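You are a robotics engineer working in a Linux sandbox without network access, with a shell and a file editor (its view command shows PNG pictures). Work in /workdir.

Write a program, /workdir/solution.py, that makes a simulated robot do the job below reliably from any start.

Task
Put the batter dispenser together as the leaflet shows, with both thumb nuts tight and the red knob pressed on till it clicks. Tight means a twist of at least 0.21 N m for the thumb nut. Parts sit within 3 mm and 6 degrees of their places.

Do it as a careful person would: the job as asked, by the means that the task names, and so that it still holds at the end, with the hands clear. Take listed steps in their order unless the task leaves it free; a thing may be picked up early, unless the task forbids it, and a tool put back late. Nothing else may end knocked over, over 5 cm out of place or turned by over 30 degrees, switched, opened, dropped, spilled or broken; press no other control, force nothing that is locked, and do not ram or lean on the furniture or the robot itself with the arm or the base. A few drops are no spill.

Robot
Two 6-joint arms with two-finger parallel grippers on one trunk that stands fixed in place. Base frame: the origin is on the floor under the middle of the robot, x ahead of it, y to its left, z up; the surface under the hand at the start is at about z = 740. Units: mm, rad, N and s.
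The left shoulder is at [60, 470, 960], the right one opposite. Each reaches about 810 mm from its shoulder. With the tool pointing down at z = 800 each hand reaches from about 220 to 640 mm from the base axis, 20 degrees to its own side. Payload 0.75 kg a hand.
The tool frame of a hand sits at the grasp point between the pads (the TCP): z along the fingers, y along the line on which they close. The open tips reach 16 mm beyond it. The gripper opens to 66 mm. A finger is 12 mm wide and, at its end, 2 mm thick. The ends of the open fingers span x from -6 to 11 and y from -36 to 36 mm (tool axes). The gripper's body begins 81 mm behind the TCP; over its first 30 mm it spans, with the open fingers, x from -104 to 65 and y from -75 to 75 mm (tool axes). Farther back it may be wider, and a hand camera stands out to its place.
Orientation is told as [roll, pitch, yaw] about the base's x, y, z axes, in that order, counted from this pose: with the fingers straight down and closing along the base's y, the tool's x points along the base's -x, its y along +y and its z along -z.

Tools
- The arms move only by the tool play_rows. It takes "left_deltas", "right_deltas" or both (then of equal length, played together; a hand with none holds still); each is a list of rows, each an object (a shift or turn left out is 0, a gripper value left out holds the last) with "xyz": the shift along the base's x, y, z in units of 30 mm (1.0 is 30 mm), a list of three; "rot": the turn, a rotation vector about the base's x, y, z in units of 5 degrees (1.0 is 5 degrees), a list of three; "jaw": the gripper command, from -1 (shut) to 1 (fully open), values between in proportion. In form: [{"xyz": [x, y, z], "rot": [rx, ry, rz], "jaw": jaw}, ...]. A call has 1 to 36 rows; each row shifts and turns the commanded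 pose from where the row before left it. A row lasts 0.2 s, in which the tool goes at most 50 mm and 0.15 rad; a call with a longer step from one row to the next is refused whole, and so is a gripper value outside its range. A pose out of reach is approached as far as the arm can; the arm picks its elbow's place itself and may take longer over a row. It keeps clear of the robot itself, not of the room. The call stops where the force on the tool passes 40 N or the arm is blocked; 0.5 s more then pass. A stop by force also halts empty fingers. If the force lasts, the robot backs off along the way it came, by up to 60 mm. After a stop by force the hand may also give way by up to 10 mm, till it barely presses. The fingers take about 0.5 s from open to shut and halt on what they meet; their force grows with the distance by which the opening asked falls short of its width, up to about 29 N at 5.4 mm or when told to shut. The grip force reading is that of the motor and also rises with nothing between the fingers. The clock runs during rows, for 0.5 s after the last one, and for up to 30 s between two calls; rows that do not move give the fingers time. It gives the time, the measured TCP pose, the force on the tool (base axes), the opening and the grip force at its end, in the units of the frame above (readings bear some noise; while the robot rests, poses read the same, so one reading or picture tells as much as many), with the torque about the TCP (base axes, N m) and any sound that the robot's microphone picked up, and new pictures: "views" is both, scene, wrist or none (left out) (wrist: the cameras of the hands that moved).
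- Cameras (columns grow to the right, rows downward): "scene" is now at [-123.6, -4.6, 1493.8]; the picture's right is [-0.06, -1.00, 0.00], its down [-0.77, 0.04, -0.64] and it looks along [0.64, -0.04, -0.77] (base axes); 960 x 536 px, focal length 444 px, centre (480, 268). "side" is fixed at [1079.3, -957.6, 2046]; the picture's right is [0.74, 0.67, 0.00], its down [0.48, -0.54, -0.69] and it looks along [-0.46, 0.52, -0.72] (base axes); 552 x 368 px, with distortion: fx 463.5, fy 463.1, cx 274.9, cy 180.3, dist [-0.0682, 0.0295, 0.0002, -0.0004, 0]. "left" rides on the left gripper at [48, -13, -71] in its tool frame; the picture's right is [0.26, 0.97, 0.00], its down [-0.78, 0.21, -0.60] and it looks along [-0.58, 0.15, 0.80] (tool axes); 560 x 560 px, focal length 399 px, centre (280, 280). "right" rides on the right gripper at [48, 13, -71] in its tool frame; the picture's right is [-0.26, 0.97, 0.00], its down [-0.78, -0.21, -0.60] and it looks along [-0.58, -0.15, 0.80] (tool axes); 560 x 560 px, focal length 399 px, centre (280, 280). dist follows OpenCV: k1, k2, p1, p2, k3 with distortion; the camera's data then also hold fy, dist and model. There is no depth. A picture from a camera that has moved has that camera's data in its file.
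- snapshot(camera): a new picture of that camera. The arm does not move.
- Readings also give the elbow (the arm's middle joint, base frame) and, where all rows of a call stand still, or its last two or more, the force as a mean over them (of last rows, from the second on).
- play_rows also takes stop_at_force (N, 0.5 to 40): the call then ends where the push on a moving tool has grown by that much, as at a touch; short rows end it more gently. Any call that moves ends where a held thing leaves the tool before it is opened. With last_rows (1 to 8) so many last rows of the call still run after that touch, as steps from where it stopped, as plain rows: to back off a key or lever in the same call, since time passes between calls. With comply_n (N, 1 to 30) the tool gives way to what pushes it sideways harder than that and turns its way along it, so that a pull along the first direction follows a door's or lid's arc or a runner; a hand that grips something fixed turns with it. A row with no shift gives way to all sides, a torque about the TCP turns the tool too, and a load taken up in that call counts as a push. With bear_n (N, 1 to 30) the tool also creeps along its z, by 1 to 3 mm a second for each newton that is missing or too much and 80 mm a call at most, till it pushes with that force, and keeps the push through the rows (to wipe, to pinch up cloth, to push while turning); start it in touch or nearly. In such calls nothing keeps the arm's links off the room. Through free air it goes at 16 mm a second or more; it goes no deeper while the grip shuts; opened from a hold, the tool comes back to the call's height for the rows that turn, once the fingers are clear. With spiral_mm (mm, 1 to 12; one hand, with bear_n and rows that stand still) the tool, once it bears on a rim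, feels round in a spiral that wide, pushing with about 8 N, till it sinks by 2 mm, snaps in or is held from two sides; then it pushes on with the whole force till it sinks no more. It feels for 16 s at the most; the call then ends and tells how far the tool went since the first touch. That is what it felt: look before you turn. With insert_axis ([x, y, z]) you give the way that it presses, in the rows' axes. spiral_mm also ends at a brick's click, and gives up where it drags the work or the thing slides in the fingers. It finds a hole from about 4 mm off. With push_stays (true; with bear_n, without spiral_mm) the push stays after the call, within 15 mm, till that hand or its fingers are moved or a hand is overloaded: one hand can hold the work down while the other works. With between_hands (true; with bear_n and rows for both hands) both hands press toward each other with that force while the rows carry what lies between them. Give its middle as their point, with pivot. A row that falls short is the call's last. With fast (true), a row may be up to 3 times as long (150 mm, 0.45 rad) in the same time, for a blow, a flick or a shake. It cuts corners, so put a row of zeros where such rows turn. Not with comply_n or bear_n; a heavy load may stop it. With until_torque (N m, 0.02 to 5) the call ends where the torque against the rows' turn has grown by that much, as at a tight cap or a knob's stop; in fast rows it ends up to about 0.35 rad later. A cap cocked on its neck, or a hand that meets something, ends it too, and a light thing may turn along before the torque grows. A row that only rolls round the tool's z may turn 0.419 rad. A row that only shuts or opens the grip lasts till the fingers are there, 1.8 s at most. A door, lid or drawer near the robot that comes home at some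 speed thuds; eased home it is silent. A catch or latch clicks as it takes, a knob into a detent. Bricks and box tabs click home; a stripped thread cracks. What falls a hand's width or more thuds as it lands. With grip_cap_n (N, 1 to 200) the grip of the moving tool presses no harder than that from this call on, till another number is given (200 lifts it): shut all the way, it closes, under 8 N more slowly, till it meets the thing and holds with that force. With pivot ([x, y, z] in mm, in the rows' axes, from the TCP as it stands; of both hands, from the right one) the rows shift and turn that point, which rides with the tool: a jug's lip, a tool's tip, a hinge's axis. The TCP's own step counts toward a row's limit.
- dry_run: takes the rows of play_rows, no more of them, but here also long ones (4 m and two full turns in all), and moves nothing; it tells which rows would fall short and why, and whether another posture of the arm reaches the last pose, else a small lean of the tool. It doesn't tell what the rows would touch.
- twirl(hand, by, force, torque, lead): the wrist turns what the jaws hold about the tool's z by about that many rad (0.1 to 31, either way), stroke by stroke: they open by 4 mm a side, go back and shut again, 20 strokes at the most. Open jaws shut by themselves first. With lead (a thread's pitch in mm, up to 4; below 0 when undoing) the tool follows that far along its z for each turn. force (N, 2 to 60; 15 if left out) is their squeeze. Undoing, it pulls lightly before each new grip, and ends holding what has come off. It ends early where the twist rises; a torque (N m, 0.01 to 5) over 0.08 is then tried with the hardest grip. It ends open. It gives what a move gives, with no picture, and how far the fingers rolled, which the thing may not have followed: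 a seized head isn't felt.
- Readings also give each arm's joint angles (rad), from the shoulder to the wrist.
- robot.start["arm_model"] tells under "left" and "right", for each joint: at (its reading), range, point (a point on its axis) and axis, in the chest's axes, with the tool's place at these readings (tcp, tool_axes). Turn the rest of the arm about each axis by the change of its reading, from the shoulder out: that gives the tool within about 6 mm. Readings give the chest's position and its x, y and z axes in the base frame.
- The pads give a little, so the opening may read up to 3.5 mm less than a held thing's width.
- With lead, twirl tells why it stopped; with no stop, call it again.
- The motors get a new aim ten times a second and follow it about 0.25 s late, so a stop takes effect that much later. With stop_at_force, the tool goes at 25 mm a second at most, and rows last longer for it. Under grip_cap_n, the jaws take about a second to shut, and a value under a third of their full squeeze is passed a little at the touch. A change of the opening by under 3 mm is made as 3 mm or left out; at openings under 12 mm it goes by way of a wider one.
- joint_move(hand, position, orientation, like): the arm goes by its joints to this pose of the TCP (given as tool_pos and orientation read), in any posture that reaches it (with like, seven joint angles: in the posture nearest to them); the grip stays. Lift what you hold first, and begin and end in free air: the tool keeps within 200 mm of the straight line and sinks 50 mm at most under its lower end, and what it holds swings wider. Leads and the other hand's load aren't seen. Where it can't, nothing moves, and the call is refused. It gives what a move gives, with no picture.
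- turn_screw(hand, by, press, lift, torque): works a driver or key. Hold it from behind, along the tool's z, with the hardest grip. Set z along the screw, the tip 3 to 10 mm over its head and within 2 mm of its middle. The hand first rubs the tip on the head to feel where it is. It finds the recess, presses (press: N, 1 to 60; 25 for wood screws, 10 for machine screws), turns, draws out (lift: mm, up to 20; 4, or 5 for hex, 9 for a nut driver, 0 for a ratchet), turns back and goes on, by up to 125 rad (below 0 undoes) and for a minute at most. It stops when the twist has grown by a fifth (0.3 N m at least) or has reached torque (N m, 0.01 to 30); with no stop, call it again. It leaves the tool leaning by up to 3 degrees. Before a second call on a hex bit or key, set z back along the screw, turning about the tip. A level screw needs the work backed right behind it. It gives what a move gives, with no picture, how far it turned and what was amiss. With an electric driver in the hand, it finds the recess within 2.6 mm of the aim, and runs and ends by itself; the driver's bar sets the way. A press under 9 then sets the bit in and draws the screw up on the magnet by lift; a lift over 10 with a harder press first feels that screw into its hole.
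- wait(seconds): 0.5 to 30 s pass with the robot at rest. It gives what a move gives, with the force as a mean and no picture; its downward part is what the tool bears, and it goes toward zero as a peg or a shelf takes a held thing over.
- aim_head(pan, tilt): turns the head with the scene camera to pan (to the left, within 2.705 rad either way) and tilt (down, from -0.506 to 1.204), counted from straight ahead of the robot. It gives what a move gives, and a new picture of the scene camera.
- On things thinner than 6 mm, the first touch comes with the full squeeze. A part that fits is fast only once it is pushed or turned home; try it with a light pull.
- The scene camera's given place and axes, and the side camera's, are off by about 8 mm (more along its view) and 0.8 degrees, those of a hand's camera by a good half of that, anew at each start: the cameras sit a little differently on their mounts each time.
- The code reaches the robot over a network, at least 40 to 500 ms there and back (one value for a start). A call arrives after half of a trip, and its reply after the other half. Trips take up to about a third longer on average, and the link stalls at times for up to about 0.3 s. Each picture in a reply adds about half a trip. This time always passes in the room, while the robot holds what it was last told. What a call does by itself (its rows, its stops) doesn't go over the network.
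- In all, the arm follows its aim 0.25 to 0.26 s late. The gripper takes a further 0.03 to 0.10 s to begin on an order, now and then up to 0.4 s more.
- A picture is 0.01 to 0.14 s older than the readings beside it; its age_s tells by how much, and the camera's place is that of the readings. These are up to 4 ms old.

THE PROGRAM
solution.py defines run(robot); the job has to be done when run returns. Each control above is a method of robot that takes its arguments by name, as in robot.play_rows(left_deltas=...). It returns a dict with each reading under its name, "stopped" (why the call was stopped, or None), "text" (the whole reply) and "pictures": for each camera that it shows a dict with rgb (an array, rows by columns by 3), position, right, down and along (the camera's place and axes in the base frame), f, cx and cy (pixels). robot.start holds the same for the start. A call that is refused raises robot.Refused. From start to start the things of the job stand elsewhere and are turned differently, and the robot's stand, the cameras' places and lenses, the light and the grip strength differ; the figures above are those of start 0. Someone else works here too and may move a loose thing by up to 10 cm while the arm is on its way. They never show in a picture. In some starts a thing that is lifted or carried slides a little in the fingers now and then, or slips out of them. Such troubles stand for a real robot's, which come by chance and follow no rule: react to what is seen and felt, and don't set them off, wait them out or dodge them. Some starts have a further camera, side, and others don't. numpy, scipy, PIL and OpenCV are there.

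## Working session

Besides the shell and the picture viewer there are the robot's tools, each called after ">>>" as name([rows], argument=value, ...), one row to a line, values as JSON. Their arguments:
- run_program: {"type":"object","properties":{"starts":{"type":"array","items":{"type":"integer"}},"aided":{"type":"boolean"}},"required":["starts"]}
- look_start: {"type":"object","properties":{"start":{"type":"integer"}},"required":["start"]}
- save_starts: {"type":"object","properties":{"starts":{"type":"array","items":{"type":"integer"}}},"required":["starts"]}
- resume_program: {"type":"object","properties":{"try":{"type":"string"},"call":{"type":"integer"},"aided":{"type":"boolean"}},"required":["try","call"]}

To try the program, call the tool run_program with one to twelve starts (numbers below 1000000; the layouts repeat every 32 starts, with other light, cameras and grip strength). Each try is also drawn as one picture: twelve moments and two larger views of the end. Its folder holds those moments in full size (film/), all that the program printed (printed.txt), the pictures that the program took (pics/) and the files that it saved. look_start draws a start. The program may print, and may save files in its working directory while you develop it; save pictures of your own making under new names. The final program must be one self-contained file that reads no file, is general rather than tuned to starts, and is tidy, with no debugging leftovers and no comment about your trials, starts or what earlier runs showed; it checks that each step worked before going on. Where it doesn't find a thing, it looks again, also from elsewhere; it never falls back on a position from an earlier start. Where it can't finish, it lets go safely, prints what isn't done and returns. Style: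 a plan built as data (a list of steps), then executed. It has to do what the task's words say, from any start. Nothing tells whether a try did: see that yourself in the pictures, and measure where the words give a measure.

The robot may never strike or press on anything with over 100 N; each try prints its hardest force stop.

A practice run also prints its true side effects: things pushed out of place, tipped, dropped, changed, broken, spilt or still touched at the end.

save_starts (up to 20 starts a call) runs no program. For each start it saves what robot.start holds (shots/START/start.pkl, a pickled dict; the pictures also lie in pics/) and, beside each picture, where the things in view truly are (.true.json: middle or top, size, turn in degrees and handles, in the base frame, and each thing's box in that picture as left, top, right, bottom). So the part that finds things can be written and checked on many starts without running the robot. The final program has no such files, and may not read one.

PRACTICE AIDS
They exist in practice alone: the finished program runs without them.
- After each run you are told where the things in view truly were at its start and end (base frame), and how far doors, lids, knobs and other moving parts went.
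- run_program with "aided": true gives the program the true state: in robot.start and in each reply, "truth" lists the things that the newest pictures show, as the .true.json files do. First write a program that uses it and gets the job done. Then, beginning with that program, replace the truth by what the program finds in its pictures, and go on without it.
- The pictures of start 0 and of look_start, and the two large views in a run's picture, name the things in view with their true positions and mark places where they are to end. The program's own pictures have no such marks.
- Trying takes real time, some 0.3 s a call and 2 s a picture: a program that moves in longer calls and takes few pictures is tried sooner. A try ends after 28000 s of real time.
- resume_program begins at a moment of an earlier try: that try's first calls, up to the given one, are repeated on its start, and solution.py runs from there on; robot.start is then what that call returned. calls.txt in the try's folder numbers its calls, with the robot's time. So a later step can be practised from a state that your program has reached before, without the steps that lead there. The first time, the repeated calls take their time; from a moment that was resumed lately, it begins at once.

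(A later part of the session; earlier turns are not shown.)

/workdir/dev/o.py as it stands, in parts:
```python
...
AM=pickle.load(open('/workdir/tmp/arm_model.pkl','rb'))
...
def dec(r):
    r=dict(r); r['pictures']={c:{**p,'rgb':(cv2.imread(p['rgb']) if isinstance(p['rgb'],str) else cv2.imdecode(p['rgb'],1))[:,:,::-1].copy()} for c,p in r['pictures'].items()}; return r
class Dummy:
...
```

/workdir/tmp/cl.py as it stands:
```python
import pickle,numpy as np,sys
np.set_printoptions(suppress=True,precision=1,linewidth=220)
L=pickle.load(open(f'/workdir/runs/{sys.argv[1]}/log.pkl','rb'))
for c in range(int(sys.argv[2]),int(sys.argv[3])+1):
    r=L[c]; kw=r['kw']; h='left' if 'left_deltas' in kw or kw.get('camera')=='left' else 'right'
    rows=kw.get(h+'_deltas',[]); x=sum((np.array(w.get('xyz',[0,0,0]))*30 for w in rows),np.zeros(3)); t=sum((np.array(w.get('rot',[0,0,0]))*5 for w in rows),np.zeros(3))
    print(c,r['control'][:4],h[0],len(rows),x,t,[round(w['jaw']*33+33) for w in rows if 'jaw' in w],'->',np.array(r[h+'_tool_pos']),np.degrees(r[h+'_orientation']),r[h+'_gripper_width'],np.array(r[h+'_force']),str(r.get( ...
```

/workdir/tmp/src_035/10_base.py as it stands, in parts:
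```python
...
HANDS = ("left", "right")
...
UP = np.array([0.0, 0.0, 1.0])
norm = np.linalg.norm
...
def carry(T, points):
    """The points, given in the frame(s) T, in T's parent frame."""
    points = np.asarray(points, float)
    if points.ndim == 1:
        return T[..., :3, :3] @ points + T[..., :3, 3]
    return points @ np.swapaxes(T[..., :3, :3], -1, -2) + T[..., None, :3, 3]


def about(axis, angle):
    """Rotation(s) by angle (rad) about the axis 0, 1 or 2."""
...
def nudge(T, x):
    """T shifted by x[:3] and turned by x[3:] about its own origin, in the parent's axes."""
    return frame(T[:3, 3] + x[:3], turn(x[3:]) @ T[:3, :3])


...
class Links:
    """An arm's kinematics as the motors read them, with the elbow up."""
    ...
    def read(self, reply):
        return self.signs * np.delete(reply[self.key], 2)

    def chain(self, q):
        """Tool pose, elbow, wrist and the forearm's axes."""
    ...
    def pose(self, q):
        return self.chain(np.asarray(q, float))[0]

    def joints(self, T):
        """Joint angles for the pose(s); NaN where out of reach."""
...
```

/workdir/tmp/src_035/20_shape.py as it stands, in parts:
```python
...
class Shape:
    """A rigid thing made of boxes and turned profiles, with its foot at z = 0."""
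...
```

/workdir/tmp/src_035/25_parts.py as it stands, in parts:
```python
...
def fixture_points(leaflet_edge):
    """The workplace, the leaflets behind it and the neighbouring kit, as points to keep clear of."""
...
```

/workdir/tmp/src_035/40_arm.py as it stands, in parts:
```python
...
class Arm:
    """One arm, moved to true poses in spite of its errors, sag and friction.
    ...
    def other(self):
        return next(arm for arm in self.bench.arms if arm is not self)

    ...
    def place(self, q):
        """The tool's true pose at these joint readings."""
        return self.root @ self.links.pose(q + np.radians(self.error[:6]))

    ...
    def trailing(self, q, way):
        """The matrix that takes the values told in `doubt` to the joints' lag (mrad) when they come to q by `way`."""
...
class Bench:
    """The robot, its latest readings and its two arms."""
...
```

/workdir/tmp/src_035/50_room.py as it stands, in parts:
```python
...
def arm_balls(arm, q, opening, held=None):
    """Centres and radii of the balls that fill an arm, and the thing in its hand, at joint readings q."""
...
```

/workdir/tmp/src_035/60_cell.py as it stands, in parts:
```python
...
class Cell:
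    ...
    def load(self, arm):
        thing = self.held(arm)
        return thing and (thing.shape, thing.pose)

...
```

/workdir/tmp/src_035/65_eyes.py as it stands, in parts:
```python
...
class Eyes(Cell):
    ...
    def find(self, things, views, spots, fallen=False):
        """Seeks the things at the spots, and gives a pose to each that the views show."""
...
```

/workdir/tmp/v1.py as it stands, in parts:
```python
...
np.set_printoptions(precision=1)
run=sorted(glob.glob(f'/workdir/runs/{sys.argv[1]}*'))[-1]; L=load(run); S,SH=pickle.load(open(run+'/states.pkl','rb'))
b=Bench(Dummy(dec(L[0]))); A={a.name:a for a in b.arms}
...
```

View /workdir/runs/035_start58/film.png

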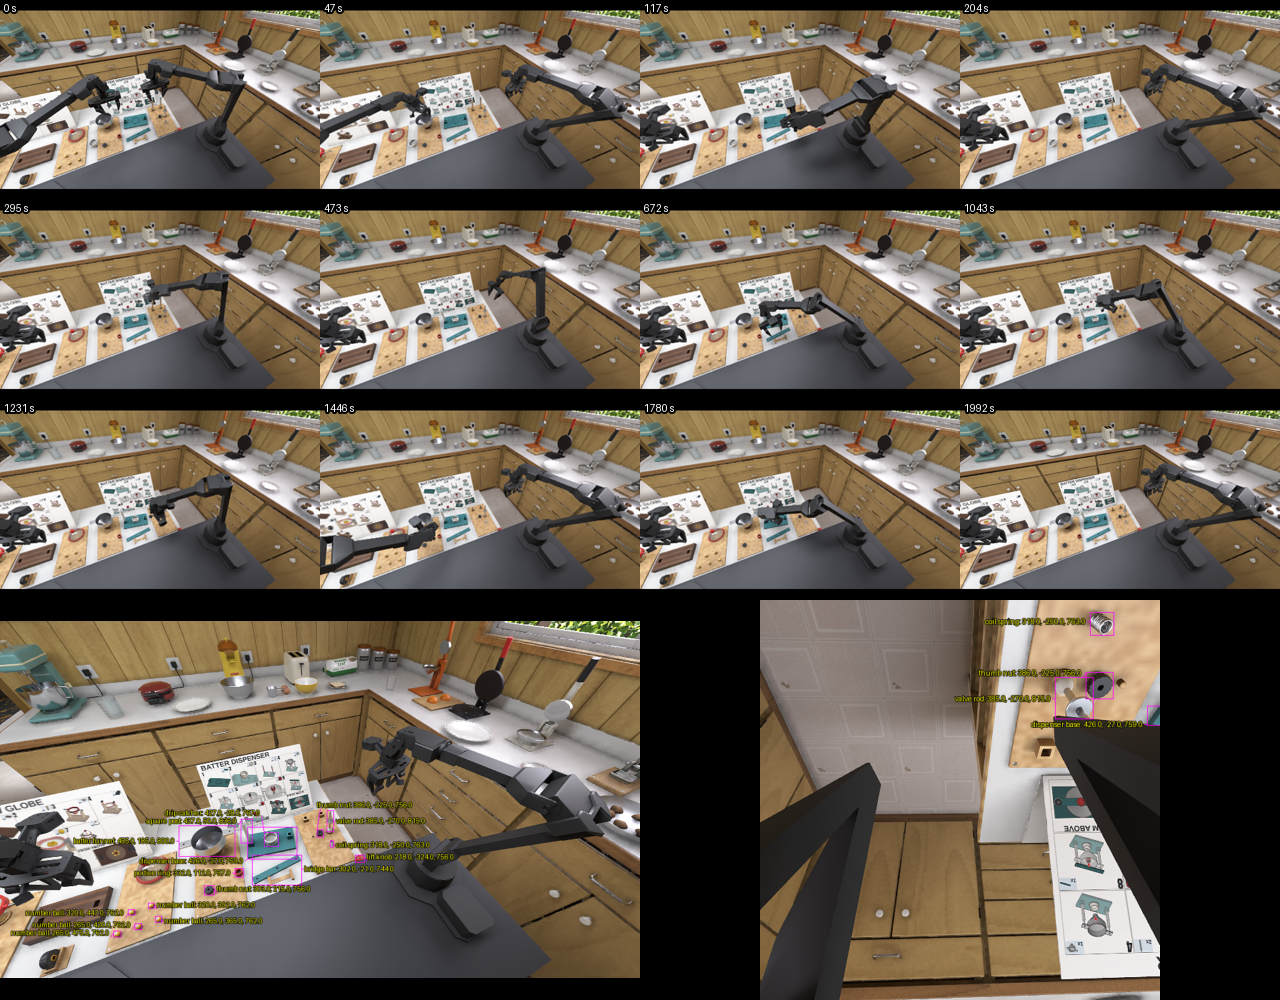

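```bash
cd /workdir; grep -h "gripped funnel" runs/03[45]_*/notes.txt | awk '{printf "%s ",$4}'; echo; grep -v "maybe\|agree" runs/035_start55/notes.txt | awk '/DONE stand the second post/{f=1} f' | head -12 | cut -c1-150; python3 tmp/cl.py 035_start55 186 202 | cut -c1-170; grep -v "maybe\|agree" runs/035_start59/notes.txt | awk '/^\[49[0-9]/{f=1} f' | head -16 | cut -c1-150; python3 tmp/cl.py 035_start59 503 519 | cut -c1-170
```

```text
3.1 2.5 3.8 4.1 2.8 2.9 2.5 2.5 4.0 3.8 3.8 3.8 3.6 2.4 2.4 2.7 4.1 4.2 2.5 2.4 4.1 4.3 4.2 4.0 
[180] DONE stand the second post in its socket
[180] carry funnel right 3.14 [ 14.77  52.19 104.7 ] 40.0
[186] refit funnel 2.0 [ 0.65  0.26 -0.58 -0.18 -0.14  0.07] 0.81 105
[190] gripped funnel 4.2 [ 0.64  0.38  1.54  0.18 -0.08 -0.21]
[192] refit funnel 1.7 [-0.53  0.7   0.14  0.88 -2.14 -3.26] 0.63 28
[194] refit funnel 1.7 [ 0.13  0.8   0.67  1.22  0.01 -2.45] 0.6 30
[196] refit funnel 1.7 [-0.29  0.7   0.19  1.31 -0.05 -2.68] 0.62 31
[197] STOPPED right False stopped in row 4 (right hand): the force on the tool passed its limit at 40 N (the readings are from after the stop); the co
[197] TROUBLE the right arm was stopped on its way
[198] STOPPED right False stopped in row 4 (right hand): the force on the tool passed its limit at 40 N (the readings are from after the stop); the co
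[198] TROUBLE the right arm was stopped on its way
[202] refit funnel 1.7 [-0.48  0.57 -0.17  2.02 -5.98 -3.18] 0.63 26
186 snap r 0 [0. 0. 0.] [0. 0. 0.] [] -> [447.3  66.2 891. ] [  3.1 -39.6  69.9] 25.1 [ -9.2 -10.   -1.4] None 
187 play r 9 [  6.9  15.4 -21.5] [-0.3 -0.  -0.2] [] -> [454.9  81.9 866.9] [  2.8 -39.3  69.8] 25.1 [7.6 9.1 0.5] None 
188 play r 7 [  3.8  11.7 -14. ] [-0.  0.  0.] [] -> [459.   91.7 853.2] [  3.  -39.1  69.7] 25.1 [ -8.6 -10.6  -0.4] None 
189 play r 5 [-0.6  1.  -0.4] [0.1 0.  0.1] [] -> [458.7  93.5 853.5] [  3.  -39.4  69.6] 25.1 [3.6 3.7 0.2] None 
190 play r 3 [0. 0. 0.] [0. 0. 0.] [0] -> [458.6  93.4 853.2] [  3.1 -39.3  69.3] 4.2 [-6.9 -7.8  0.7] None 
191 play r 10 [ 0.2 -0.5 34.7] [ 0.3 -0.1 -0.3] [] -> [457.5  91.6 868.4] [  3.9 -38.1  68.4] 4.0 [13.1 15.5 -5.8] None 
192 snap r 0 [0. 0. 0.] [0. 0. 0.] [] -> [457.5  91.6 868.4] [  3.9 -38.1  68.4] 4.0 [13.1 15.5 -5.8] None 
193 play r 7 [-1.3 -1.5  2.7] [-0.6  0.8 -0.3] [] -> [455.5  90.2 873.8] [  4.8 -37.2  67.5] 4.0 [ 5.4  4.5 -5.1] None 
194 snap r 0 [0. 0. 0.] [0. 0. 0.] [] -> [455.5  90.2 873.8] [  4.8 -37.2  67.5] 4.0 [ 5.4  4.5 -5.1] None 
195 play r 6 [-1.4 -1.   3.5] [-0.3  0.7 -0.2] [] -> [454.9  89.5 877.3] [  5.3 -36.7  66.8] 4.0 [10.5 12.7 -3.2] None 
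196 snap r 0 [0. 0. 0.] [0. 0. 0.] [] -> [454.9  89.5 877.3] [  5.3 -36.7  66.8] 4.0 [10.5 12.7 -3.2] None 
197 play r 17 [ -72.3 -233.1  132.2] [ 0.5  1.1 19.7] [] -> [452.7  56.3 867.7] [  7.1 -32.8  68.2] 3.8 [-12.  -13.7  -1.9] stopped in row 4 (right hand): the force on th
198 play r 9 [ -7.9 -28.6  60.8] [0.  0.  0.1] [] -> [444.6  34.6 872.7] [  8.4 -28.9  67.4] 3.6 [-8.7 -9.8 -2.3] stopped in row 4 (right hand): the force on the tool pas
199 play r 9 [ -6.2 -26.2  62.8] [ 0.  -0.   0.2] [] -> [439.2  11.4 928. ] [  8.7 -28.5  67.4] 3.6 [-2.5 -1.8 -6.2] None 
200 play r 22 [ -11.8 -310.2  277.6] [ -5.4 -32.5 -23.9] [] -> [ 433.  -293.8 1221.1] [-30.3 -37.4  65.9] 3.8 [6.4 2.7 5.3] None 
201 play r 21 [-104.8  -18.3 -345.4] [ 18.1   8.9 -70. ] [] -> [ 322.2 -315.9  880.7] [  1.1 -37.8 -23.1] 3.8 [-0.7 -1.7 -4.8] None 
202 snap r 0 [0. 0. 0.] [0. 0. 0.] [] -> [ 322.2 -315.9  880.7] [  1.1 -37.8 -23.1] 3.8 [-0.7 -1.7 -4.8] None 
[490] peck [ 1.6  -3.06  4.06 -0.84 -0.98 -0.47] [ 2.1 -3.   4.6]
[491] scrub [ 2.86 -1.14  4.72 -0.53 -0.79 -0.1 ] [-1.4  2.6  2.9]
[494] refit base 1.0 [ 0.01 -0.09 -0.08  0.01 -0.01  0.04] 0.46 99
[494] refit nut 1.0 [ 1.27 -0.57  0.6  -0.08 -0.06  0.11] 0.43 308
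[494]   lined [ 0.04 -0.08 -0.05  0.   -0.01  0.04] [ 0.06 -0.76 -0.04 -0.1  -0.04  0.12]
[496] hover [-0.1  -0.23  3.04 -0.22  0.1  -0.  ]
[497] peck [ 1.58 -1.74  2.62 -0.58 -0.76 -0.36] [ 5.2 -3.8  3.9]
[498] scrub [ 0.64 -0.38  3.03 -0.31 -0.48 -0.03] [ 3.3 -4.2  4. ]
[501] refit base 1.0 [ 0.04 -0.03  0.02  0.01 -0.   -0.  ] 0.39 101
[503] TROUBLE the base is not where it was
[511] refit base 2.0 [ 1.8  -1.    1.08 -0.03  0.01  0.27] 0.65 593
[515] STOPPED right False stopped in row 5 (right hand): the force on the tool passed its limit at 40 N (the readings are from after the stop); the co
[518] refit base 1.0 [ 0.01  0.06  0.06 -0.    0.01 -0.05] 0.63 109
[518] refit nut 1.0 [-0.62 -0.57  0.69 -0.04  0.14  0.03] 0.63 283
[518]   lined [-0.1   0.21  0.24 -0.01 -0.01 -0.06] [ 0.13 -0.25 -0.18 -0.05 -0.12  0.07]
[523] hover [ 0.    1.07  0.36  0.22  0.07 -0.09]
503 play l 6 [-0.2  0.1  6.5] [ 0.1 -0.1 -0.1] [] -> [535.3 -47.1 950.1] [ -0.7 -44.8 -38.4] 26.3 [ 13.4 -15.6   0.1] None 
504 play l 26 [-249.3  452.8   55.7] [15.3 32.5 22. ] [] -> [ 287.4  405.7 1031.1] [ -1.9 -10.1 -16.8] 26.3 [-0.8 -0.5 -0.4] None 
505 play r 18 [ 82.3 280.8 -84.6] [ 2.9 -4.7 29.8] [66] -> [ 371.5 -131.6  936.1] [  0.3 -14.1  44.5] 65.9 [ 3.1  3.4 -0.3] None 
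506 snap r 0 [0. 0. 0.] [0. 0. 0.] [] -> [ 371.5 -131.6  936.1] [  0.3 -14.1  44.5] 65.9 [ 3.1  3.4 -0.3] None 
507 play r 20 [127.3 -34.6   6.9] [ 1.4  3.  75.3] [66] -> [ 499.3 -164.3  941.6] [  0.6 -15.8 119.8] 65.9 [-4.  -1.3 -2.6] None 
508 snap r 0 [0. 0. 0.] [0. 0. 0.] [] -> [ 499.3 -164.3  941.6] [  0.6 -15.8 119.8] 65.9 [-4.  -1.3 -2.6] None 
509 play r 8 [-0.9 -0.6 39.8] [-0.  0.  0.] [66] -> [ 499.2 -164.4  981.8] [  0.5 -15.8 120. ] 65.9 [5.1 2.1 1.4] None 
510 play r 34 [-126.1  166.3  -42.1] [ -18.4  -16.8 -148.2] [66] -> [372.9   0.2 933.9] [ -1.1 -14.8 -29.5] 65.9 [ 8.5 16.3  3. ] None 
511 snap r 0 [0. 0. 0.] [0. 0. 0.] [] -> [372.9   0.2 933.9] [ -1.1 -14.8 -29.5] 65.9 [ 8.5 16.3  3. ] None 
512 play l 12 [-49.7 112.3 -23.9] [ 6.9  0.7 30.9] [] -> [ 236.6  518.1 1007.3] [ 4.9 -9.2 13.1] 26.3 [-0.7 -1.9 -1.2] None 
513 play l 32 [ 300.5 -567.4  -38. ] [-19.  -33.  -67.6] [] -> [538.  -48.6 952.5] [ -1.3 -45.3 -52.4] 26.3 [-3.4  3.1 -0.7] None 
514 snap l 0 [0. 0. 0.] [0. 0. 0.] [] -> [538.  -48.6 952.5] [ -1.3 -45.3 -52.4] 26.3 [-3.4  3.1 -0.7] None 
515 play r 19 [-118.4 -117.4  291.4] [ 26.2 -16.5  32.7] [66] -> [360.9  -5.7 984. ] [  2.3 -13.8 -24.3] 65.9 [ -6.9 -12.7  -4.2] stopped in row 5 (right hand): the force
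516 play r 15 [ -23.4 -184.3  165.6] [ 0.5 17.2 40. ] [66] -> [ 341.9 -188.  1150.4] [ 1.6  3.  15.9] 65.9 [4.6 4.5 5.8] None 
517 play r 17 [ 149.2   62.6 -135. ] [ 22.3 -28.4  40.2] [66] -> [ 486.3 -127.9 1009.6] [  0.6 -29.5  59.5] 65.9 [-4.  -2.5 -2.1] None 
518 snap r 0 [0. 0. 0.] [0. 0. 0.] [] -> [ 486.3 -127.9 1009.6] [  0.6 -29.5  59.5] 65.9 [-4.  -2.5 -2.1] None 
519 play l 6 [ 1.4  1.  -4.4] [ 0.1 -0.  -0.1] [] -> [538.1 -48.7 951.9] [ -1.4 -45.4 -52.5] 26.3 [-11.   11.2  -2.7] None 
```

```bash
cd /workdir; cat > tmp/f1.py <<'E'
import pickle,numpy as np,glob,re
np.set_printoptions(suppress=True,precision=0,linewidth=220)
import sys
for run in sorted(glob.glob('/workdir/runs/03[45]_*')):
    L=pickle.load(open(run+'/log.pkl','rb'))
    for l in open(run+'/notes.txt'):
        if 'gripped '+sys.argv[1] in l:
            c=int(l[1:l.index(']')]); h='left' if 'left_deltas' in L[c]['kw'] else 'right'; p0=np.array(L[c][h+'_tool_pos']); out=[]; tot=0
            for k in range(c+1,c+7,2):
                if L[k+1]['control']!='snapshot' or L[k]['control']!='play_rows': break
                tot+=sum(w.get('xyz',[0,0,0])[2]*30 for w in L[k]['kw'].get(h+'_deltas',[]))
                f=[t['centre'][2] for t in L[k+1]['truth'] if sys.argv[1] in t['name']]
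                out.append(f"{tot:.0f}>{L[k][h+'_tool_pos'][2]-p0[2]:.0f} ({f[0]-800 if f else np.nan:.0f})")
            print(run[-11:],h[0],f"reach {np.linalg.norm(p0[:2]-[60,470 if h=='left' else -470]):.0f}",*out,sep=' | ')
E
python3 tmp/f1.py funnel; python3 tmp/see.py 035_start55 186 192 196
```

```text
034_start37 | l | reach 537 | 34>24 (24) | 36>26 (25)
034_start38 | l | reach 478 | 32>24 (23) | 37>31 (29)
034_start40 | l | reach 528 | 34>25 (24) | 37>27 (26)
034_start41 | l | reach 516 | 34>24 (22) | 39>28 (27)
034_start42 | l | reach 531 | 33>26 (25) | 37>30 (28)
034_start45 | l | reach 537 | 33>23 (23) | 35>26 (26)
034_start47 | l | reach 456 | 33>25 (23) | 37>30 (28)
034_start68 | l | reach 519 | 34>25 (24) | 37>31 (30)
034_start78 | l | reach 480 | 30>26 (25) | 33>28 (27)
034_start89 | l | reach 482 | 33>27 (26)
35_start110 | l | reach 480 | 30>26 (27)
035_start48 | l | reach 513 | 30>23 (25) | 31>27 (28)
035_start49 | l | reach 530 | 34>26 (27)
035_start50 | l | reach 516 | 34>24 (24) | 37>27 (28)
035_start52 | l | reach 560 | 34>21 (20) | 38>26 (24) | 40>30 (28)
035_start52 | r | reach 610 | 30>21 (22) | 31>24 (25)
035_start53 | l | reach 438 | 33>26 (25) | 36>28 (27)
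035_start55 | r | reach 690 | 35>15 (18) | 37>21 (22) | 41>24 (25)
035_start55 | r | reach 313 | 33>31 (31)
035_start56 | l | reach 613 | 33>24 (23) | 36>25 (24) | 38>27 (26)
035_start56 | r | reach 647 | 34>19 (19) | 39>26 (24) | 42>28 (27)
035_start59 | l | reach 469 | 34>25 (23) | 38>29 (26)
035_start60 | l | reach 562 | 33>22 (24) | 34>23 (25) | 35>27 (29)
035_start63 | l | reach 538 | 30>25 (25) | 32>27 (27)
```

View /workdir/tmp/m.png

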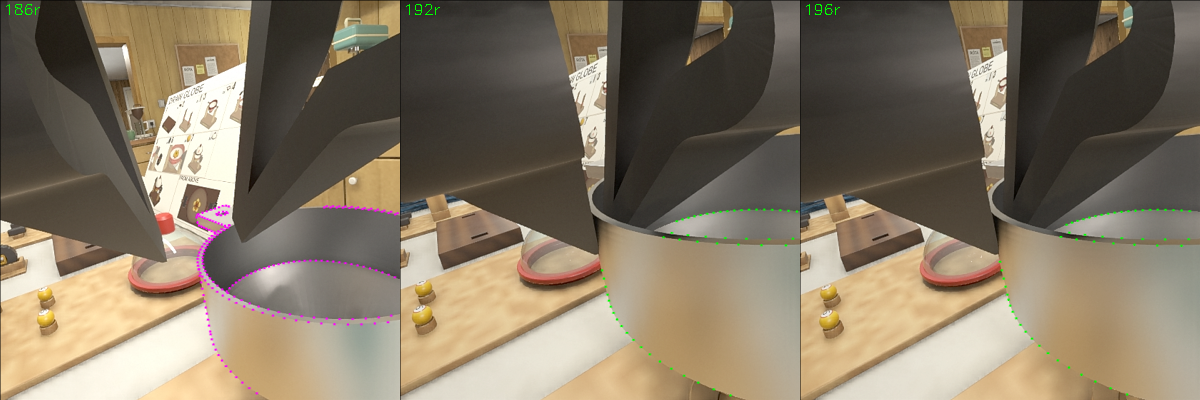

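```bash
cd /workdir; cat > tmp/f2.py <<'E'
exec(open('/workdir/dev/o.py').read())
np.set_printoptions(precision=1)
allx=[]
for run in sorted(glob.glob('/workdir/runs/035_*')):
    L=pickle.load(open(run+'/log.pkl','rb')); S,SH=pickle.load(open(run+'/states.pkl','rb'))
    for h in HANDS:
        K=Links({'arm_model':AM,**L[0]},h); arm=Arm.__new__(Arm); arm.links=K; P=K.pose(K.read(L[0])); A=[];b=[];n=0
        for i,r in enumerate(L):
            rows=r['kw'].get(h+'_deltas')
            if not rows: continue
            if r['stopped'] or 'until_torque' in r['kw'] or 'out of reach' in r['text']: break
            Ps=[]
            for w in rows: P=nudge(P,np.r_[np.array(w.get('xyz',[0,0,0]))*30,np.array(w.get('rot',[0,0,0]))*5]); Ps.append(P)
            if 'xyz' not in rows[0] or len(rows)==36 or len(rows)<6: continue
            q=K.read(r); peak=K.joints(Ps[-2]); way=np.sign(peak-K.joints(Ps[-1]))*(abs(q-K.read(L[i-1]))>.02)
            st=[s for s in S if s[0]<=i]; held=[t for t in st[-1][2] if t[3]==h] if st else []; nx=[s for s in S if s[0]>=i][0]
            held=held or [t for t in nx[2] if t[3]==h and r[h+'_gripper_width']<8]
            T,elbow,wrist,fore=K.chain(q); level=about(2,q[0])[:,1]; axes=np.array([UP,level,level,fore[:,2],(fore@about(2,q[3]))[:,1],T[:3,2]]); tq=np.zeros(6)
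            if held and held[0][0]=='funnel' and r[h+'_gripper_width']<8:
                tq=-np.cross(axes,carry(T@held[0][2],[0,0,65])-np.array([K.shoulder,K.shoulder,elbow,wrist,wrist,wrist]))[:,2]/1000; n+=1
            H=np.c_[arm.trailing(q,way)[:,:18],np.diag(tq)]; A.append(H[way!=0]); b.append(1000*(peak-q)[way!=0])
        if n>2:
            A=np.vstack(A); b=np.concatenate(b); ok=np.isfinite(b); A,b=A[ok],b[ok]; w=np.ones(len(b))
            for _ in range(6): x=np.linalg.solve(A.T@(w[:,None]*A)+1e-5*np.eye(24),A.T@(w*b)); w=1/(1+((A@x-b)/4)**2)
            print(run[-8:],h[0],n,'load',x[19:],'fric',x[:6],'sag',x[6:12],'mad',np.median(abs(A@x-b)).round(1)); allx.append(x)
print(np.median(allx,0))
E
python3 tmp/f2.py
```

```text
start110 l 6 load [ -7.5  -7.4  29.1  20.7 -58.8] fric [ 2.9 14.9  4.4  1.9  1.8  2.7] sag [-21.   -5.6  -4.6  -7.6  -6.1 -10.7] mad 2.2
_start48 l 9 load [  10.5  -44.9  -43.1   34.4 -210.4] fric [ 3.1 15.4  4.5  2.3  2.7  2.1] sag [-21.5  -3.9  -8.4  -9.3   2.7  -7. ] mad 2.6
_start49 l 10 load [ -12.7    2.2   45.   -71.3 -185.9] fric [ 2.6 15.5  6.4  1.6  1.9  2.4] sag [-23.5  -1.7  -3.4  -9.2  -3.   -7.3] mad 2.1
_start50 l 13 load [  -7.2  -13.4  -64.3  -17.7 -203.8] fric [ 2.6 14.2  4.4  2.   1.9  3.6] sag [-22.6  -5.6  -4.   -8.4  -1.5 -10.7] mad 2.0Traceback (most recent call last):
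  File "/workdir/tmp/f2.py", line 16, in <module>
    st=[s for s in S if s[0]<=i]; held=[t for t in st[-1][2] if t[3]==h] if st else []; nx=[s for s in S if s[0]>=i][0]
                                                                                           ~~~~~~~~~~~~~~~~~~~~~~~~~^^^
IndexError: list index out of range
```

```bash
cd /workdir; sed -i 's/nx=\[s for s in S if s\[0\]>=i\]\[0\]/nx=([s for s in S if s[0]>=i] or S[-1:])[0]/; s/035_\*/03[45]_*/' tmp/f2.py; python3 - <<'E'
s=open('/workdir/tmp/f2.py').read()
s=s.replace("            print(run[-8:]","            m=abs(A[:,18:]).sum(1)>0; RA.append(A[m,18:]); Rb.append((b-A[:,:18]@x[:18])[m])\n            0 and print(run[-8:]").replace("allx=[]","allx=[];RA=[];Rb=[]")
s+='''
RA=np.vstack(RA); Rb=np.concatenate(Rb)
for j in range(1,6):
    m=RA[:,j]!=0; a,y=RA[m,j],Rb[m]; c=np.median((y/a)[abs(a)>np.median(abs(a))]); print(j,m.sum(),'lever',np.percentile(abs(a),[50,90])*1000,'c',c.round(1),'rms',np.median(abs(y)).round(1),'->',np.median(abs(y-c*a)).round(1))
'''
open('/workdir/tmp/f2.py','w').write(s)
E
python3 tmp/f2.py
```

```text
[   2.6   14.4    5.7    2.1    2.4    2.1  -22.    -5.2   -4.4   -8.2   -1.5   -8.    -0.4    0.3   -8.1  -17.    13.3   -0.1    0.    -8.1   -3.5  -42.2  -27.3 -210.4]
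1 74 lever [566.6 687.1] c -5.6 rms 5.6 -> 4.0
2 115 lever [376.4 433. ] c -4.0 rms 2.9 -> 2.9
3 56 lever [30.8 86.9] c -27.7 rms 2.9 -> 2.0
4 131 lever [ 81.6 135.4] c -31.7 rms 3.5 -> 3.4
5 80 lever [28.3 34.8] c -205.0 rms 5.3 -> 1.8
```

```bash
cd /workdir; for p in post cup bar; do python3 tmp/f1.py $p | awk -F'|' '{print $2 $3 $4}' | sed 's/(.*//; s/reach//' | sort -k2 -n | awk '{printf "%s%s:%s ",$1,$2,$3}'; echo; done; python3 - <<'E'
import pickle,numpy as np
np.set_printoptions(suppress=True,precision=3,linewidth=220)
L=pickle.load(open('/workdir/runs/035_start55/log.pkl','rb'))
for i in range(187,200): print(i,np.delete(L[i]['right_joint angles'],2),L[i]['right_wrist_torque'],L[i]['text'][L[i]['text'].find('head pan'):][30:200].replace('\n',' ') if i in(191,197) else '')
print(np.array([np.r_[np.array(w['xyz'])*30,np.array(w['rot'])*5] for w in L[197]['kw']['right_deltas']])[:6].round(1))
E
```

```text
r450:40>38 r470: r479:44>38 r485:38>33 r486:39>34 r496:40>39 r500:38>33 r504:43>36 r506:43>40 r515:40>33 r515:42>38 r522:43>38 r535:37>31 r536:44>39 r536:45>38 r539:37>30 r543:44>39 r544:35>33 r544:38>34 r556:38>32 r557:42>38 r558:42>37 r558:44>40 r561:43>37 r562:38>32 r571:43>37 r571:44>37 r572:45>36 r573:38>32 r582:40>41 r585:44>37 r586:38>33 r589:45>41 r590:38>31 r591:38>32 r595:41>34 l596:34>24 r598:39>32 l599:33>26 r599:44>35 r600:39>34 r601:44>37 r641:45>37 r642:43>34 r642:45>38 l673:34>24 l675:34>23 l696:34>25 
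l224:31>31 l247:31>31 l325:29>28 l329:32>30 l331:31>29 l344:32>30 l347:32>31 l364:32>29 l371:32>30 l376:32>30 l376:33>30 l381:32>31 l393:32>28 l407:33>29 l414:32>30 l426:32>29 l426:32>30 l439:29>28 r615:28>22 r641:31>23 r654:33>25 r655:32>22 r663:33>25 r665:34>24 
l424:32>29 r431:32>30 l443:33>30 r445: r450:32>31 r454:34>26 l475:34>29 l477:34>30 r478:32>29 l479:33>30 r486:33>30 r494:33>28 l496:33>30 r499:32>31 r503:31>29 r522:32>27 r522:32>29 r523:33>28 l531:34>27 r536:33>26 r538:33>28 l547:33>28 l557:34>28 r606:35>27 
187 [ 0.873  0.899  0.939  0.414  0.705 -0.599] [-0.21, 0.11, 0.05] 
188 [ 0.878  0.967  0.85   0.398  0.724 -0.576] [0.21, -0.13, -0.12] 
189 [ 0.881  0.97   0.845  0.398  0.721 -0.572] [-0.07, 0.14, 0.0] 
190 [ 0.881  0.97   0.843  0.394  0.723 -0.565] [0.28, -0.08, -0.11] 
191 [ 0.881  0.955  0.815  0.368  0.784 -0.52 ] [-0.07, 0.39, 0.09] ]
192 [ 0.881  0.955  0.815  0.368  0.784 -0.52 ] [-0.07, 0.39, 0.09] 
193 [ 0.881  0.949  0.801  0.36   0.817 -0.496] [-0.09, 0.16, 0.03] 
194 [ 0.881  0.949  0.801  0.36   0.817 -0.496] [-0.09, 0.16, 0.03] 
195 [ 0.881  0.946  0.792  0.353  0.838 -0.478] [-0.12, 0.32, 0.09] 
196 [ 0.881  0.946  0.792  0.353  0.838 -0.478] [-0.12, 0.32, 0.09] 
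197 [ 0.838  0.885  0.918  0.403  0.874 -0.578] [-0.08, 0.34, 0.12] ] stops so far: 1, the hardest at 40 N stopped in row 4 (right hand): the force on the tool passed its limit at 40 N (the readings are from after the stop); the commanded
198 [ 0.824  0.829  0.988  0.386  0.932 -0.562] [-0.15, 0.33, 0.14] 
199 [ 0.801  0.693  1.049  0.375  1.018 -0.552] [0.22, -0.02, -0.11] 
[[  1.   -6.8   4.3  -0.3   0.4   0. ]
 [  2.  -23.5  17.8  -0.8   0.1   1.8]
 [ -0.4 -24.1  17.   -0.6   0.1   1.9]
 [ -2.8 -24.4  16.2  -0.4   0.1   2. ]
 [ -5.1 -24.6  15.3  -0.2   0.1   2. ]
 [ -7.4 -24.6  14.3   0.    0.1   2.1]]
```

```bash
cd /workdir; cat > tmp/f3.py <<'E'
exec(open('/workdir/dev/o.py').read())
R=[]
for run in sorted(glob.glob('/workdir/runs/03[345]_*')):
    if not os.path.exists(run+'/log.pkl'): continue
    L=pickle.load(open(run+'/log.pkl','rb'))
    for h in HANDS:
        K=Links({'arm_model':AM,**L[0]},h)
        for i,r in enumerate(L):
            rows=r['kw'].get(h+'_deltas')
            if not rows or 'xyz' not in rows[0] or 'until_torque' in r['kw']: continue
            P=[K.pose(K.read(L[i-1]))]
            for w in rows: P.append(nudge(P[-1],np.r_[np.array(w['xyz'])*30,np.array(w['rot'])*5]))
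            q=K.joints(np.array(P)); d=np.diff(q,axis=0); st='force' in str(r['stopped'])
            if np.isnan(q).any(): continue
            fold=q[:-1,2]-K.bend; g=abs(d[:,2])/np.sin(np.minimum(fold,1.57)); k=g.argmax()
            R.append((g[k],fold[k],d[k,2],k,st,run[-11:],i,fold.min()))
print(K.bend,K.upper,K.fore)
R.sort(key=lambda r:-r[0])
for n,r in enumerate(R):
    if n<14 or r[4]: print(n,np.round(r[:3],2),*r[3:7],round(r[7],2))
print(len(R))
E
python3 tmp/f3.py
```

```text
0.1958874535903702 305.8121972714627 300.02843198603694
0 [0.69 0.26 0.17] 13 False 033_start46 226 0.24
1 [0.65 0.45 0.28] 1 False 034_start37 593 0.39
2 [0.63 0.31 0.19] 1 False 035_start48 811 0.29
3 [0.62 0.27 0.17] 13 False 033_start46 314 0.25
4 [0.57 0.33 0.19] 1 False 035_start56 2 0.3
5 [0.57 0.29 0.16] 13 False 033_start46 316 0.27
6 [0.56 0.29 0.16] 13 False 033_start46 246 0.27
7 [0.55 0.3  0.16] 13 False 033_start46 236 0.28
8 [0.5  0.57 0.27] 0 False 034_start42 395 0.57
9 [0.49 0.58 0.27] 1 False 034_start68 388 0.45
10 [ 0.49  0.56 -0.26] 0 False 033_start35 762 0.29
11 [0.49 0.44 0.21] 0 False 033_start34 365 0.44
12 [0.46 0.41 0.18] 1 False 35_start110 53 0.29
13 [0.44 0.43 0.18] 1 False 034_start42 900 0.32
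572 [0.16 0.62 0.09] 1 True 035_start55 197 0.6
1156 [0.13 0.46 0.06] 1 True 035_start59 515 0.44
3544 [0.07 0.72 0.05] 0 True 035_start55 198 0.72
16878
```

```bash
cd /workdir; cat > tmp/f4.py <<'E'
exec(open('/workdir/dev/o.py').read())
np.set_printoptions(precision=0)
def shape(d): s=Shape(); vars(s).update(d); return s
run=f'/workdir/runs/{sys.argv[1]}'; L=load(run); S,SH=pickle.load(open(run+'/states.pkl','rb'))
for i in map(int,sys.argv[2:]):
    b=Bench(Dummy(dec(L[0]))); A={a.name:a for a in b.arms}; st=[s for s in S if s[0]<=i][-1]
    for a,(e,s) in zip(b.arms,st[1]): a.error,a.stand=e,s
    b.reply={**b.reply,**L[i-1]}; h='left' if 'left_deltas' in L[i]['kw'] else 'right'; a=A[h]; K=a.links
    lf=[float(l.split()[-1]) for l in open(run+'/notes.txt') if 'leaflet' in l][0]
    obs={n+str(j):carry(p,shape(SH[k]).skin) for j,(n,k,p,w) in enumerate(st[2]) if w is None}; obs['fix']=fixture_points(lf-214)
    held={w:(shape(SH[k]),p) for n,k,p,w in st[2] if w}; oc,orad=arm_balls(a.other,a.other.q,a.other.opening,held.get(a.other.name))
    P=K.pose(a.q); qs=[a.q]
    for w in L[i]['kw'][h+'_deltas'][:6]: P=nudge(P,np.r_[np.array(w['xyz'])*30,np.array(w['rot'])*5]); qs.append(K.joints(P))
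    qs.append(K.read(L[i])); print(i,'elbows',L[i][h+'_elbow'],L[i][a.other.name+'_elbow'],L[i]['text'][-260:].replace('\n',' '))
    for q in qs:
        c,r=arm_balls(a,q,a.opening,held.get(h)); out=[]
        for n,pts in obs.items():
            d=cKDTree(pts).query(c)[0]-r; out.append((d.min(),n,d.argmin(),c[d.argmin()]))
        d=norm(c[:,None]-oc,axis=2)-r[:,None]-orad; k=np.unravel_index(d.argmin(),d.shape); out.append((d.min(),f'other{k[1]}/{len(oc)}',k[0],c[k[0]]))
        print(a.place(q)[:3,3],*[f'{n} {d:.0f} ball {k}/{len(c)} {p}' for d,n,k,p in sorted(out,key=lambda o:o[0])[:2]],sep=' | ')
E
python3 tmp/f4.py 035_start55 197 198; python3 tmp/f4.py 035_start59 515; grep -n "197\|198" runs/035_start55/calls.txt | head -3 | cut -c1-100; ls runs/035_start55/film
```

```text
197 elbows [241.1, -268.9, 1103.9] [-33.0, 497.1, 1250.0] 0, 1.0, 0.0], [0.0, 0.0, 1.0]] head pan, tilt: [-0.386, 0.995] stops so far: 1, the hardest at 40 N stopped in row 4 (right hand): the force on the tool passed its limit at 40 N (the readings are from after the stop); the commanded pose is now the measured one
[449. 195. 879.] | fix 10 ball 380/638 [495. 189. 772.] | base0 45 ball 46/638 [433. 107. 914.]
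[451. 188. 883.] | fix 14 ball 380/638 [495. 181. 776.] | base0 41 ball 46/638 [435. 100. 918.]
[453. 164. 900.] | base0 27 ball 47/638 [415.  84. 938.] | fix 31 ball 377/638 [504. 159. 793.]
[453. 140. 917.] | base0 23 ball 47/638 [418.  59. 956.] | fix 53 ball 377/638 [504. 135. 810.]
[451. 115. 933.] | base0 36 ball 47/638 [418.  34. 973.] | fix 76 ball 377/638 [501. 111. 826.]
[446.  90. 948.] | base0 37 ball 279/638 [447.  59. 911.] | fix 92 ball 377/638 [496.  87. 841.]
[439.  65. 962.] | base0 25 ball 318/638 [438.  42. 924.] | fix 111 ball 377/638 [489.  64. 855.]
[448. 161. 868.] | fix 4 ball 377/638 [495. 154. 760.] | base0 19 ball 47/638 [413.  83. 911.]
198 elbows [238.1, -277.9, 1118.9] [-33.0, 497.1, 1250.0] 0, 1.0, 0.0], [0.0, 0.0, 1.0]] head pan, tilt: [-0.386, 0.995] stops so far: 2, the hardest at 40 N stopped in row 4 (right hand): the force on the tool passed its limit at 40 N (the readings are from after the stop); the commanded pose is now the measured one
[448. 161. 868.] | fix 4 ball 377/638 [495. 154. 760.] | base0 19 ball 47/638 [413.  83. 911.]
[447. 152. 895.] | base0 16 ball 47/638 [411.  73. 936.] | fix 28 ball 377/638 [495. 144. 787.]
[445. 141. 916.] | base0 25 ball 47/638 [409.  63. 957.] | fix 52 ball 377/638 [492. 134. 808.]
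[443. 136. 926.] | base0 32 ball 47/638 [407.  57. 968.] | fix 63 ball 377/638 [491. 128. 818.]
[442. 133. 931.] | base0 37 ball 47/638 [406.  54. 973.] | fix 69 ball 377/638 [490. 125. 823.]
[441. 132. 933.] | base0 39 ball 47/638 [406.  53. 975.] | fix 72 ball 377/638 [489. 124. 825.]
[441. 131. 935.] | base0 40 ball 47/638 [405.  53. 977.] | fix 74 ball 377/638 [489. 123. 827.]
[440. 140. 872.] | base0 1 ball 47/638 [407.  64. 921.] | fix 13 ball 374/638 [492. 121. 762.]
515 elbows [174.1, -257.0, 1147.0] [245.1, 280.0, 1112.8] 0, 1.0, 0.0], [0.0, 0.0, 1.0]] head pan, tilt: [-0.066, 0.902] stops so far: 1, the hardest at 40 N stopped in row 5 (right hand): the force on the tool passed its limit at 40 N (the readings are from after the stop); the commanded pose is now the measured one
[371.   0. 937.] | other49/91 -17 ball 45/60 [ 419.  -17. 1067.] | base0 37 ball 16/60 [357. -31. 923.]
[370.  -0. 949.] | other49/91 -9 ball 45/60 [ 418.  -19. 1078.] | base0 42 ball 16/60 [356. -31. 934.]
[363.  -2. 978.] | other90/91 -4 ball 36/60 [ 380.   49. 1080.] | base0 63 ball 16/60 [351. -32. 962.]
[ 356.   -5. 1007.] | other90/91 8 ball 36/60 [ 369.   42. 1111.] | base0 87 ball 16/60 [345. -36. 989.]
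[ 348.  -10. 1035.] | other90/91 32 ball 36/60 [ 358.   33. 1141.] | base0 110 ball 16/60 [ 339.  -41. 1016.]
[ 340.  -17. 1062.] | other90/91 52 ball 12/60 [ 343.   21. 1115.] | base0 134 ball 16/60 [ 333.  -48. 1042.]
[ 330.  -26. 1088.] | other90/91 70 ball 8/60 [ 336.    9. 1114.] | base0 159 ball 16/60 [ 325.  -56. 1067.]
[359.  -5. 986.] | other90/91 -0 ball 36/60 [ 375.   46. 1088.] | base0 69 ball 16/60 [348. -37. 970.]
197:197 531.1 s play_rows
198:198 536.8 s play_rows
447:447 1198.6 s play_rows
00_0s.png
01_72s.png
02_134s.png
03_227s.png
04_363s.png
05_561s.png
06_879s.png
07_1145s.png
08_1422s.png
09_1665s.png
10_2056s.png
11_2470s.png
```

```bash
cd /workdir; cat > tmp/f5.py <<'E'
exec(open('/workdir/dev/o.py').read())
R=[]
for run in sorted(glob.glob('/workdir/runs/03[45]_*')):
    L=pickle.load(open(run+'/log.pkl','rb'))
    for h in HANDS:
        for i,r in enumerate(L):
            if r['kw'].get(h+'_deltas'): R.append((r[h+'_joint angles'][3],norm(r[h+'_force']),r[h+'_gripper_width']<8,i,int(run.split('start')[-1])))
R=np.array(R)
for lo in np.arange(.45,1.5,.1):
    m=(R[:,0]>=lo)&(R[:,0]<lo+.1); print(round(lo,2),m.sum(),np.percentile(R[m,1],[50,90,99,100]).round(0))
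E
python3 tmp/f5.py; grep -v "maybe\|agree" runs/035_start50/notes.txt | awk '/DONE hang the funnel/{f=1} f' | head -64 | cut -c1-130
```

```text
0.45 57 [12. 20. 21. 22.]
0.55 217 [12. 20. 23. 25.]
0.65 822 [10. 18. 23. 27.]
0.75 1829 [ 8. 17. 21. 26.]
0.85 3298 [ 7. 15. 20. 24.]
0.95 1816 [ 6. 14. 19. 28.]
1.05 1153 [ 6. 13. 17. 21.]
1.15 551 [ 5. 11. 14. 19.]
1.25 700 [ 5. 10. 14. 16.]
1.35 652 [ 5. 10. 14. 16.]
1.45 526 [ 4.  9. 13. 27.]
[227] DONE hang the funnel on the studs
[227] carry rod right 1.47 [ -0.27  -0.46 130.93] 30.0
[230] refit rod 2.0 [ 0.28  0.19  0.03 -0.13  0.22 -0.01] 0.82 167
[234] gripped rod 6.8 [ 0.88  0.21  0.72  0.26 -0.1  -0.12]
[236] refit rod 1.7 [ 0.02 -0.3   0.32 -0.11 -0.2   0.06] 0.82 132
[243] refit base 1.0 [ 0.   -0.1   0.03 -0.06 -0.   -0.1 ] 0.77 203
[243] refit rod 1.0 [ 0.23 -0.26  0.09  0.04 -0.04 -0.03] 0.71 494
[243]   lined [-0.05 -0.02 -0.16 -0.02 -0.01 -0.04] [ 0.16 -0.25 -0.08  0.01 -0.08 -0.01]
[245] hover [-0.18 -0.44  2.5  -0.15 -0.06  0.08]
[246] peck [ 0.2  -0.12 -6.87 -0.15 -0.05 -0.07] [ 8.1 11.3  3.6]
[247] peck [  0.19  -0.3  -12.76  -0.15  -0.04  -0.16] [10.4 13.7  3.1]
[253] refit base 1.0 [ 0.02  0.03  0.02  0.01 -0.01  0.03] 0.69 179
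[253] refit rod 1.7 [-0.29 -0.85  0.52  0.05 -0.1  -0.06] 0.69 280
[253]   lined [-0.   -0.01 -0.    0.01  0.   -0.02] [-0.11 -0.88  0.08  0.03  0.13 -0.03]
[253] sits rod True [ 0.71  0.46 -0.48  0.31 -0.01 -0.05]
[257] refit base 1.0 [ 0.   -0.05  0.   -0.01 -0.01  0.01] 0.74 227
[257] refit rod 3.4 [-0.01 -0.47 -0.37 -0.25  0.15  0.01] 0.73 283
[257]   lined [-0.01 -0.03  0.03  0.   -0.   -0.02] [-0.04 -0.07  0.13 -0.02  0.01  0.  ]
[257] sits rod True [ 0.16 -0.1  -0.18 -0.26  0.18  0.01]
[257] DONE stand the valve rod in the funnel
[257] carry spring left 1.81 [ 0.51 -0.89 28.89] 20.0
[261] refit spring 2.0 [-0.72 -0.04 -0.71  0.6  -0.28  0.  ] 0.74 349
[265] gripped spring 13.8 [-0.62  0.04 -1.28  0.12  0.07  0.01]
[267] refit spring 1.7 [-0.8  -0.18  1.6   0.06 -1.77 -0.02] 0.64 133
[269] refit spring 1.7 [-0.16  0.29  1.63 -0.13 -2.14  0.02] 0.69 134
[275] refit base 1.0 [ 0.03  0.06  0.    0.03 -0.01 -0.11] 0.77 174
[275] refit rod 1.0 [ 0.12  0.24 -0.16  0.23 -0.09 -0.  ] 0.67 292
[275] refit spring 1.0 [ 0.12  0.16  0.03 -0.28  1.2   0.07] 0.54 415
[275]   lined [-0.07  0.08  0.12  0.01 -0.04  0.  ] [ 0.08  0.09 -0.12 -0.29  0.07  0.08]
[277] hover [ 0.61 -0.08  4.01  0.06 -0.2   0.03]
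[278] peck [-0.09  0.33 -2.79  0.12 -0.08 -0.03] [-3.8  6.  -2.6]
[279] peck [ 1.29 -2.4  -2.57 -0.6  -0.45 -0.06] [ 3.8 -4.9  5.1]
[280] scrub [-0.55  0.21 -3.21 -0.07 -0.11 -0.15] [-7.7  8.4 -2.4]
[286] refit base 1.0 [ 0.04  0.06  0.    0.02 -0.01 -0.05] 0.72 336
[286] refit rod 1.0 [ 0.04 -0.03 -0.17  0.08  0.04 -0.  ] 0.67 400
[286] refit spring 1.0 [-0.66  0.29  1.49 -0.27  1.64  0.07] 0.51 599
[286]   lined [-0.18  0.29  0.37  0.24  0.04  0.  ] [ 0.31  0.5  -0.01 -0.08 -1.75 -0.03]
[291] hover [ 0.58 -0.7   4.76 -0.21 -0.11  0.04]
[292] peck [-0.03 -0.5  -4.01 -0.25 -0.05 -0.05] [-2.   0.7  0.1]
[293] peck [ 0.61 -0.44 -4.22 -0.39 -0.26  0.17] [-1.8  3.5  1. ]
[301] refit base 1.0 [-0.1  -0.    0.   -0.    0.03  0.01] 0.73 245
[301] refit rod 4.0 [ 0.31 -1.21  0.79  5.19  4.25  0.  ] 0.69 359
[301] refit spring 1.7 [-0.6  -0.36  1.68  0.44  1.96 -0.1 ] 0.36 472
[301]   lined [-0.06 -0.03  0.71  0.02  0.25  0.  ] [-0.2  -0.19  0.37  0.48  0.27 -0.14]
[301] sits spring True [-10.32  12.8    5.42   0.97   1.97  -0.14]
[308] refit base 1.0 [ 0.17 -0.12  0.12  0.    0.02  0.04] 0.52 226
[308] refit rod 4.0 [ 2.11 -4.51  0.14  2.23  3.1   0.  ] 0.5 327
[308] refit spring 1.7 [-1.07 -0.4   2.88  0.05 -3.35  0.05] 0.35 529
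[308] sits spring False [-9.27 10.03  6.72  0.08 -0.07 -0.03]
[314] refit base 1.0 [-0.14  0.04 -0.01  0.01  0.03  0.09] 0.57 238
[314] refit rod 4.0 [ 4.86 -2.62  0.21  5.39  3.13 -0.01] 0.53 276
[314] refit spring 1.7 [ 0.34 -0.66 -0.34 -0.03 -0.75  0.12] 0.44 450
[314]   lined [ 0.08 -0.09  0.42  0.01  0.03  0.  ] [-0.22 -0.47  0.37  0.07  0.33  0.04]
[314] sits spring True [-12.58  14.58   7.1    0.31  -0.65  -0.19]
[316] TROUBLE the spring did not reach its seat
[320] refit base 1.0 [-0.01 -0.01 -0.    0.   -0.01  0.06] 0.67 169
[320] refit rod 1.0 [ 0.14 -0.55  0.21  0.69  0.29 -0.  ] 0.47 127
[320] refit spring 4.0 [ 0.42 -0.8   0.93  1.08 15.96 -0.57] 0.38 483
[320]   lined [ 0.02 -0.14  0.21  0.03  0.07  0.  ] [ 0.01 -0.91 -0.04  0.98  0.72 -0.52]
[322] TROUBLE the spring has shifted
[326] refit spring 4.0 [ -4.65   1.93   0.66  -1.43 -13.69   0.29] 0.58 122
[340] found spring 0.61 [ 320.58 -162.09  754.62 -136.41   88.74]
[340] sought spring [ 329.31 -167.47  759.49] 3 True
[340] carry spring right 9.45 [ 0.   12.02 10.64] 135.0
```

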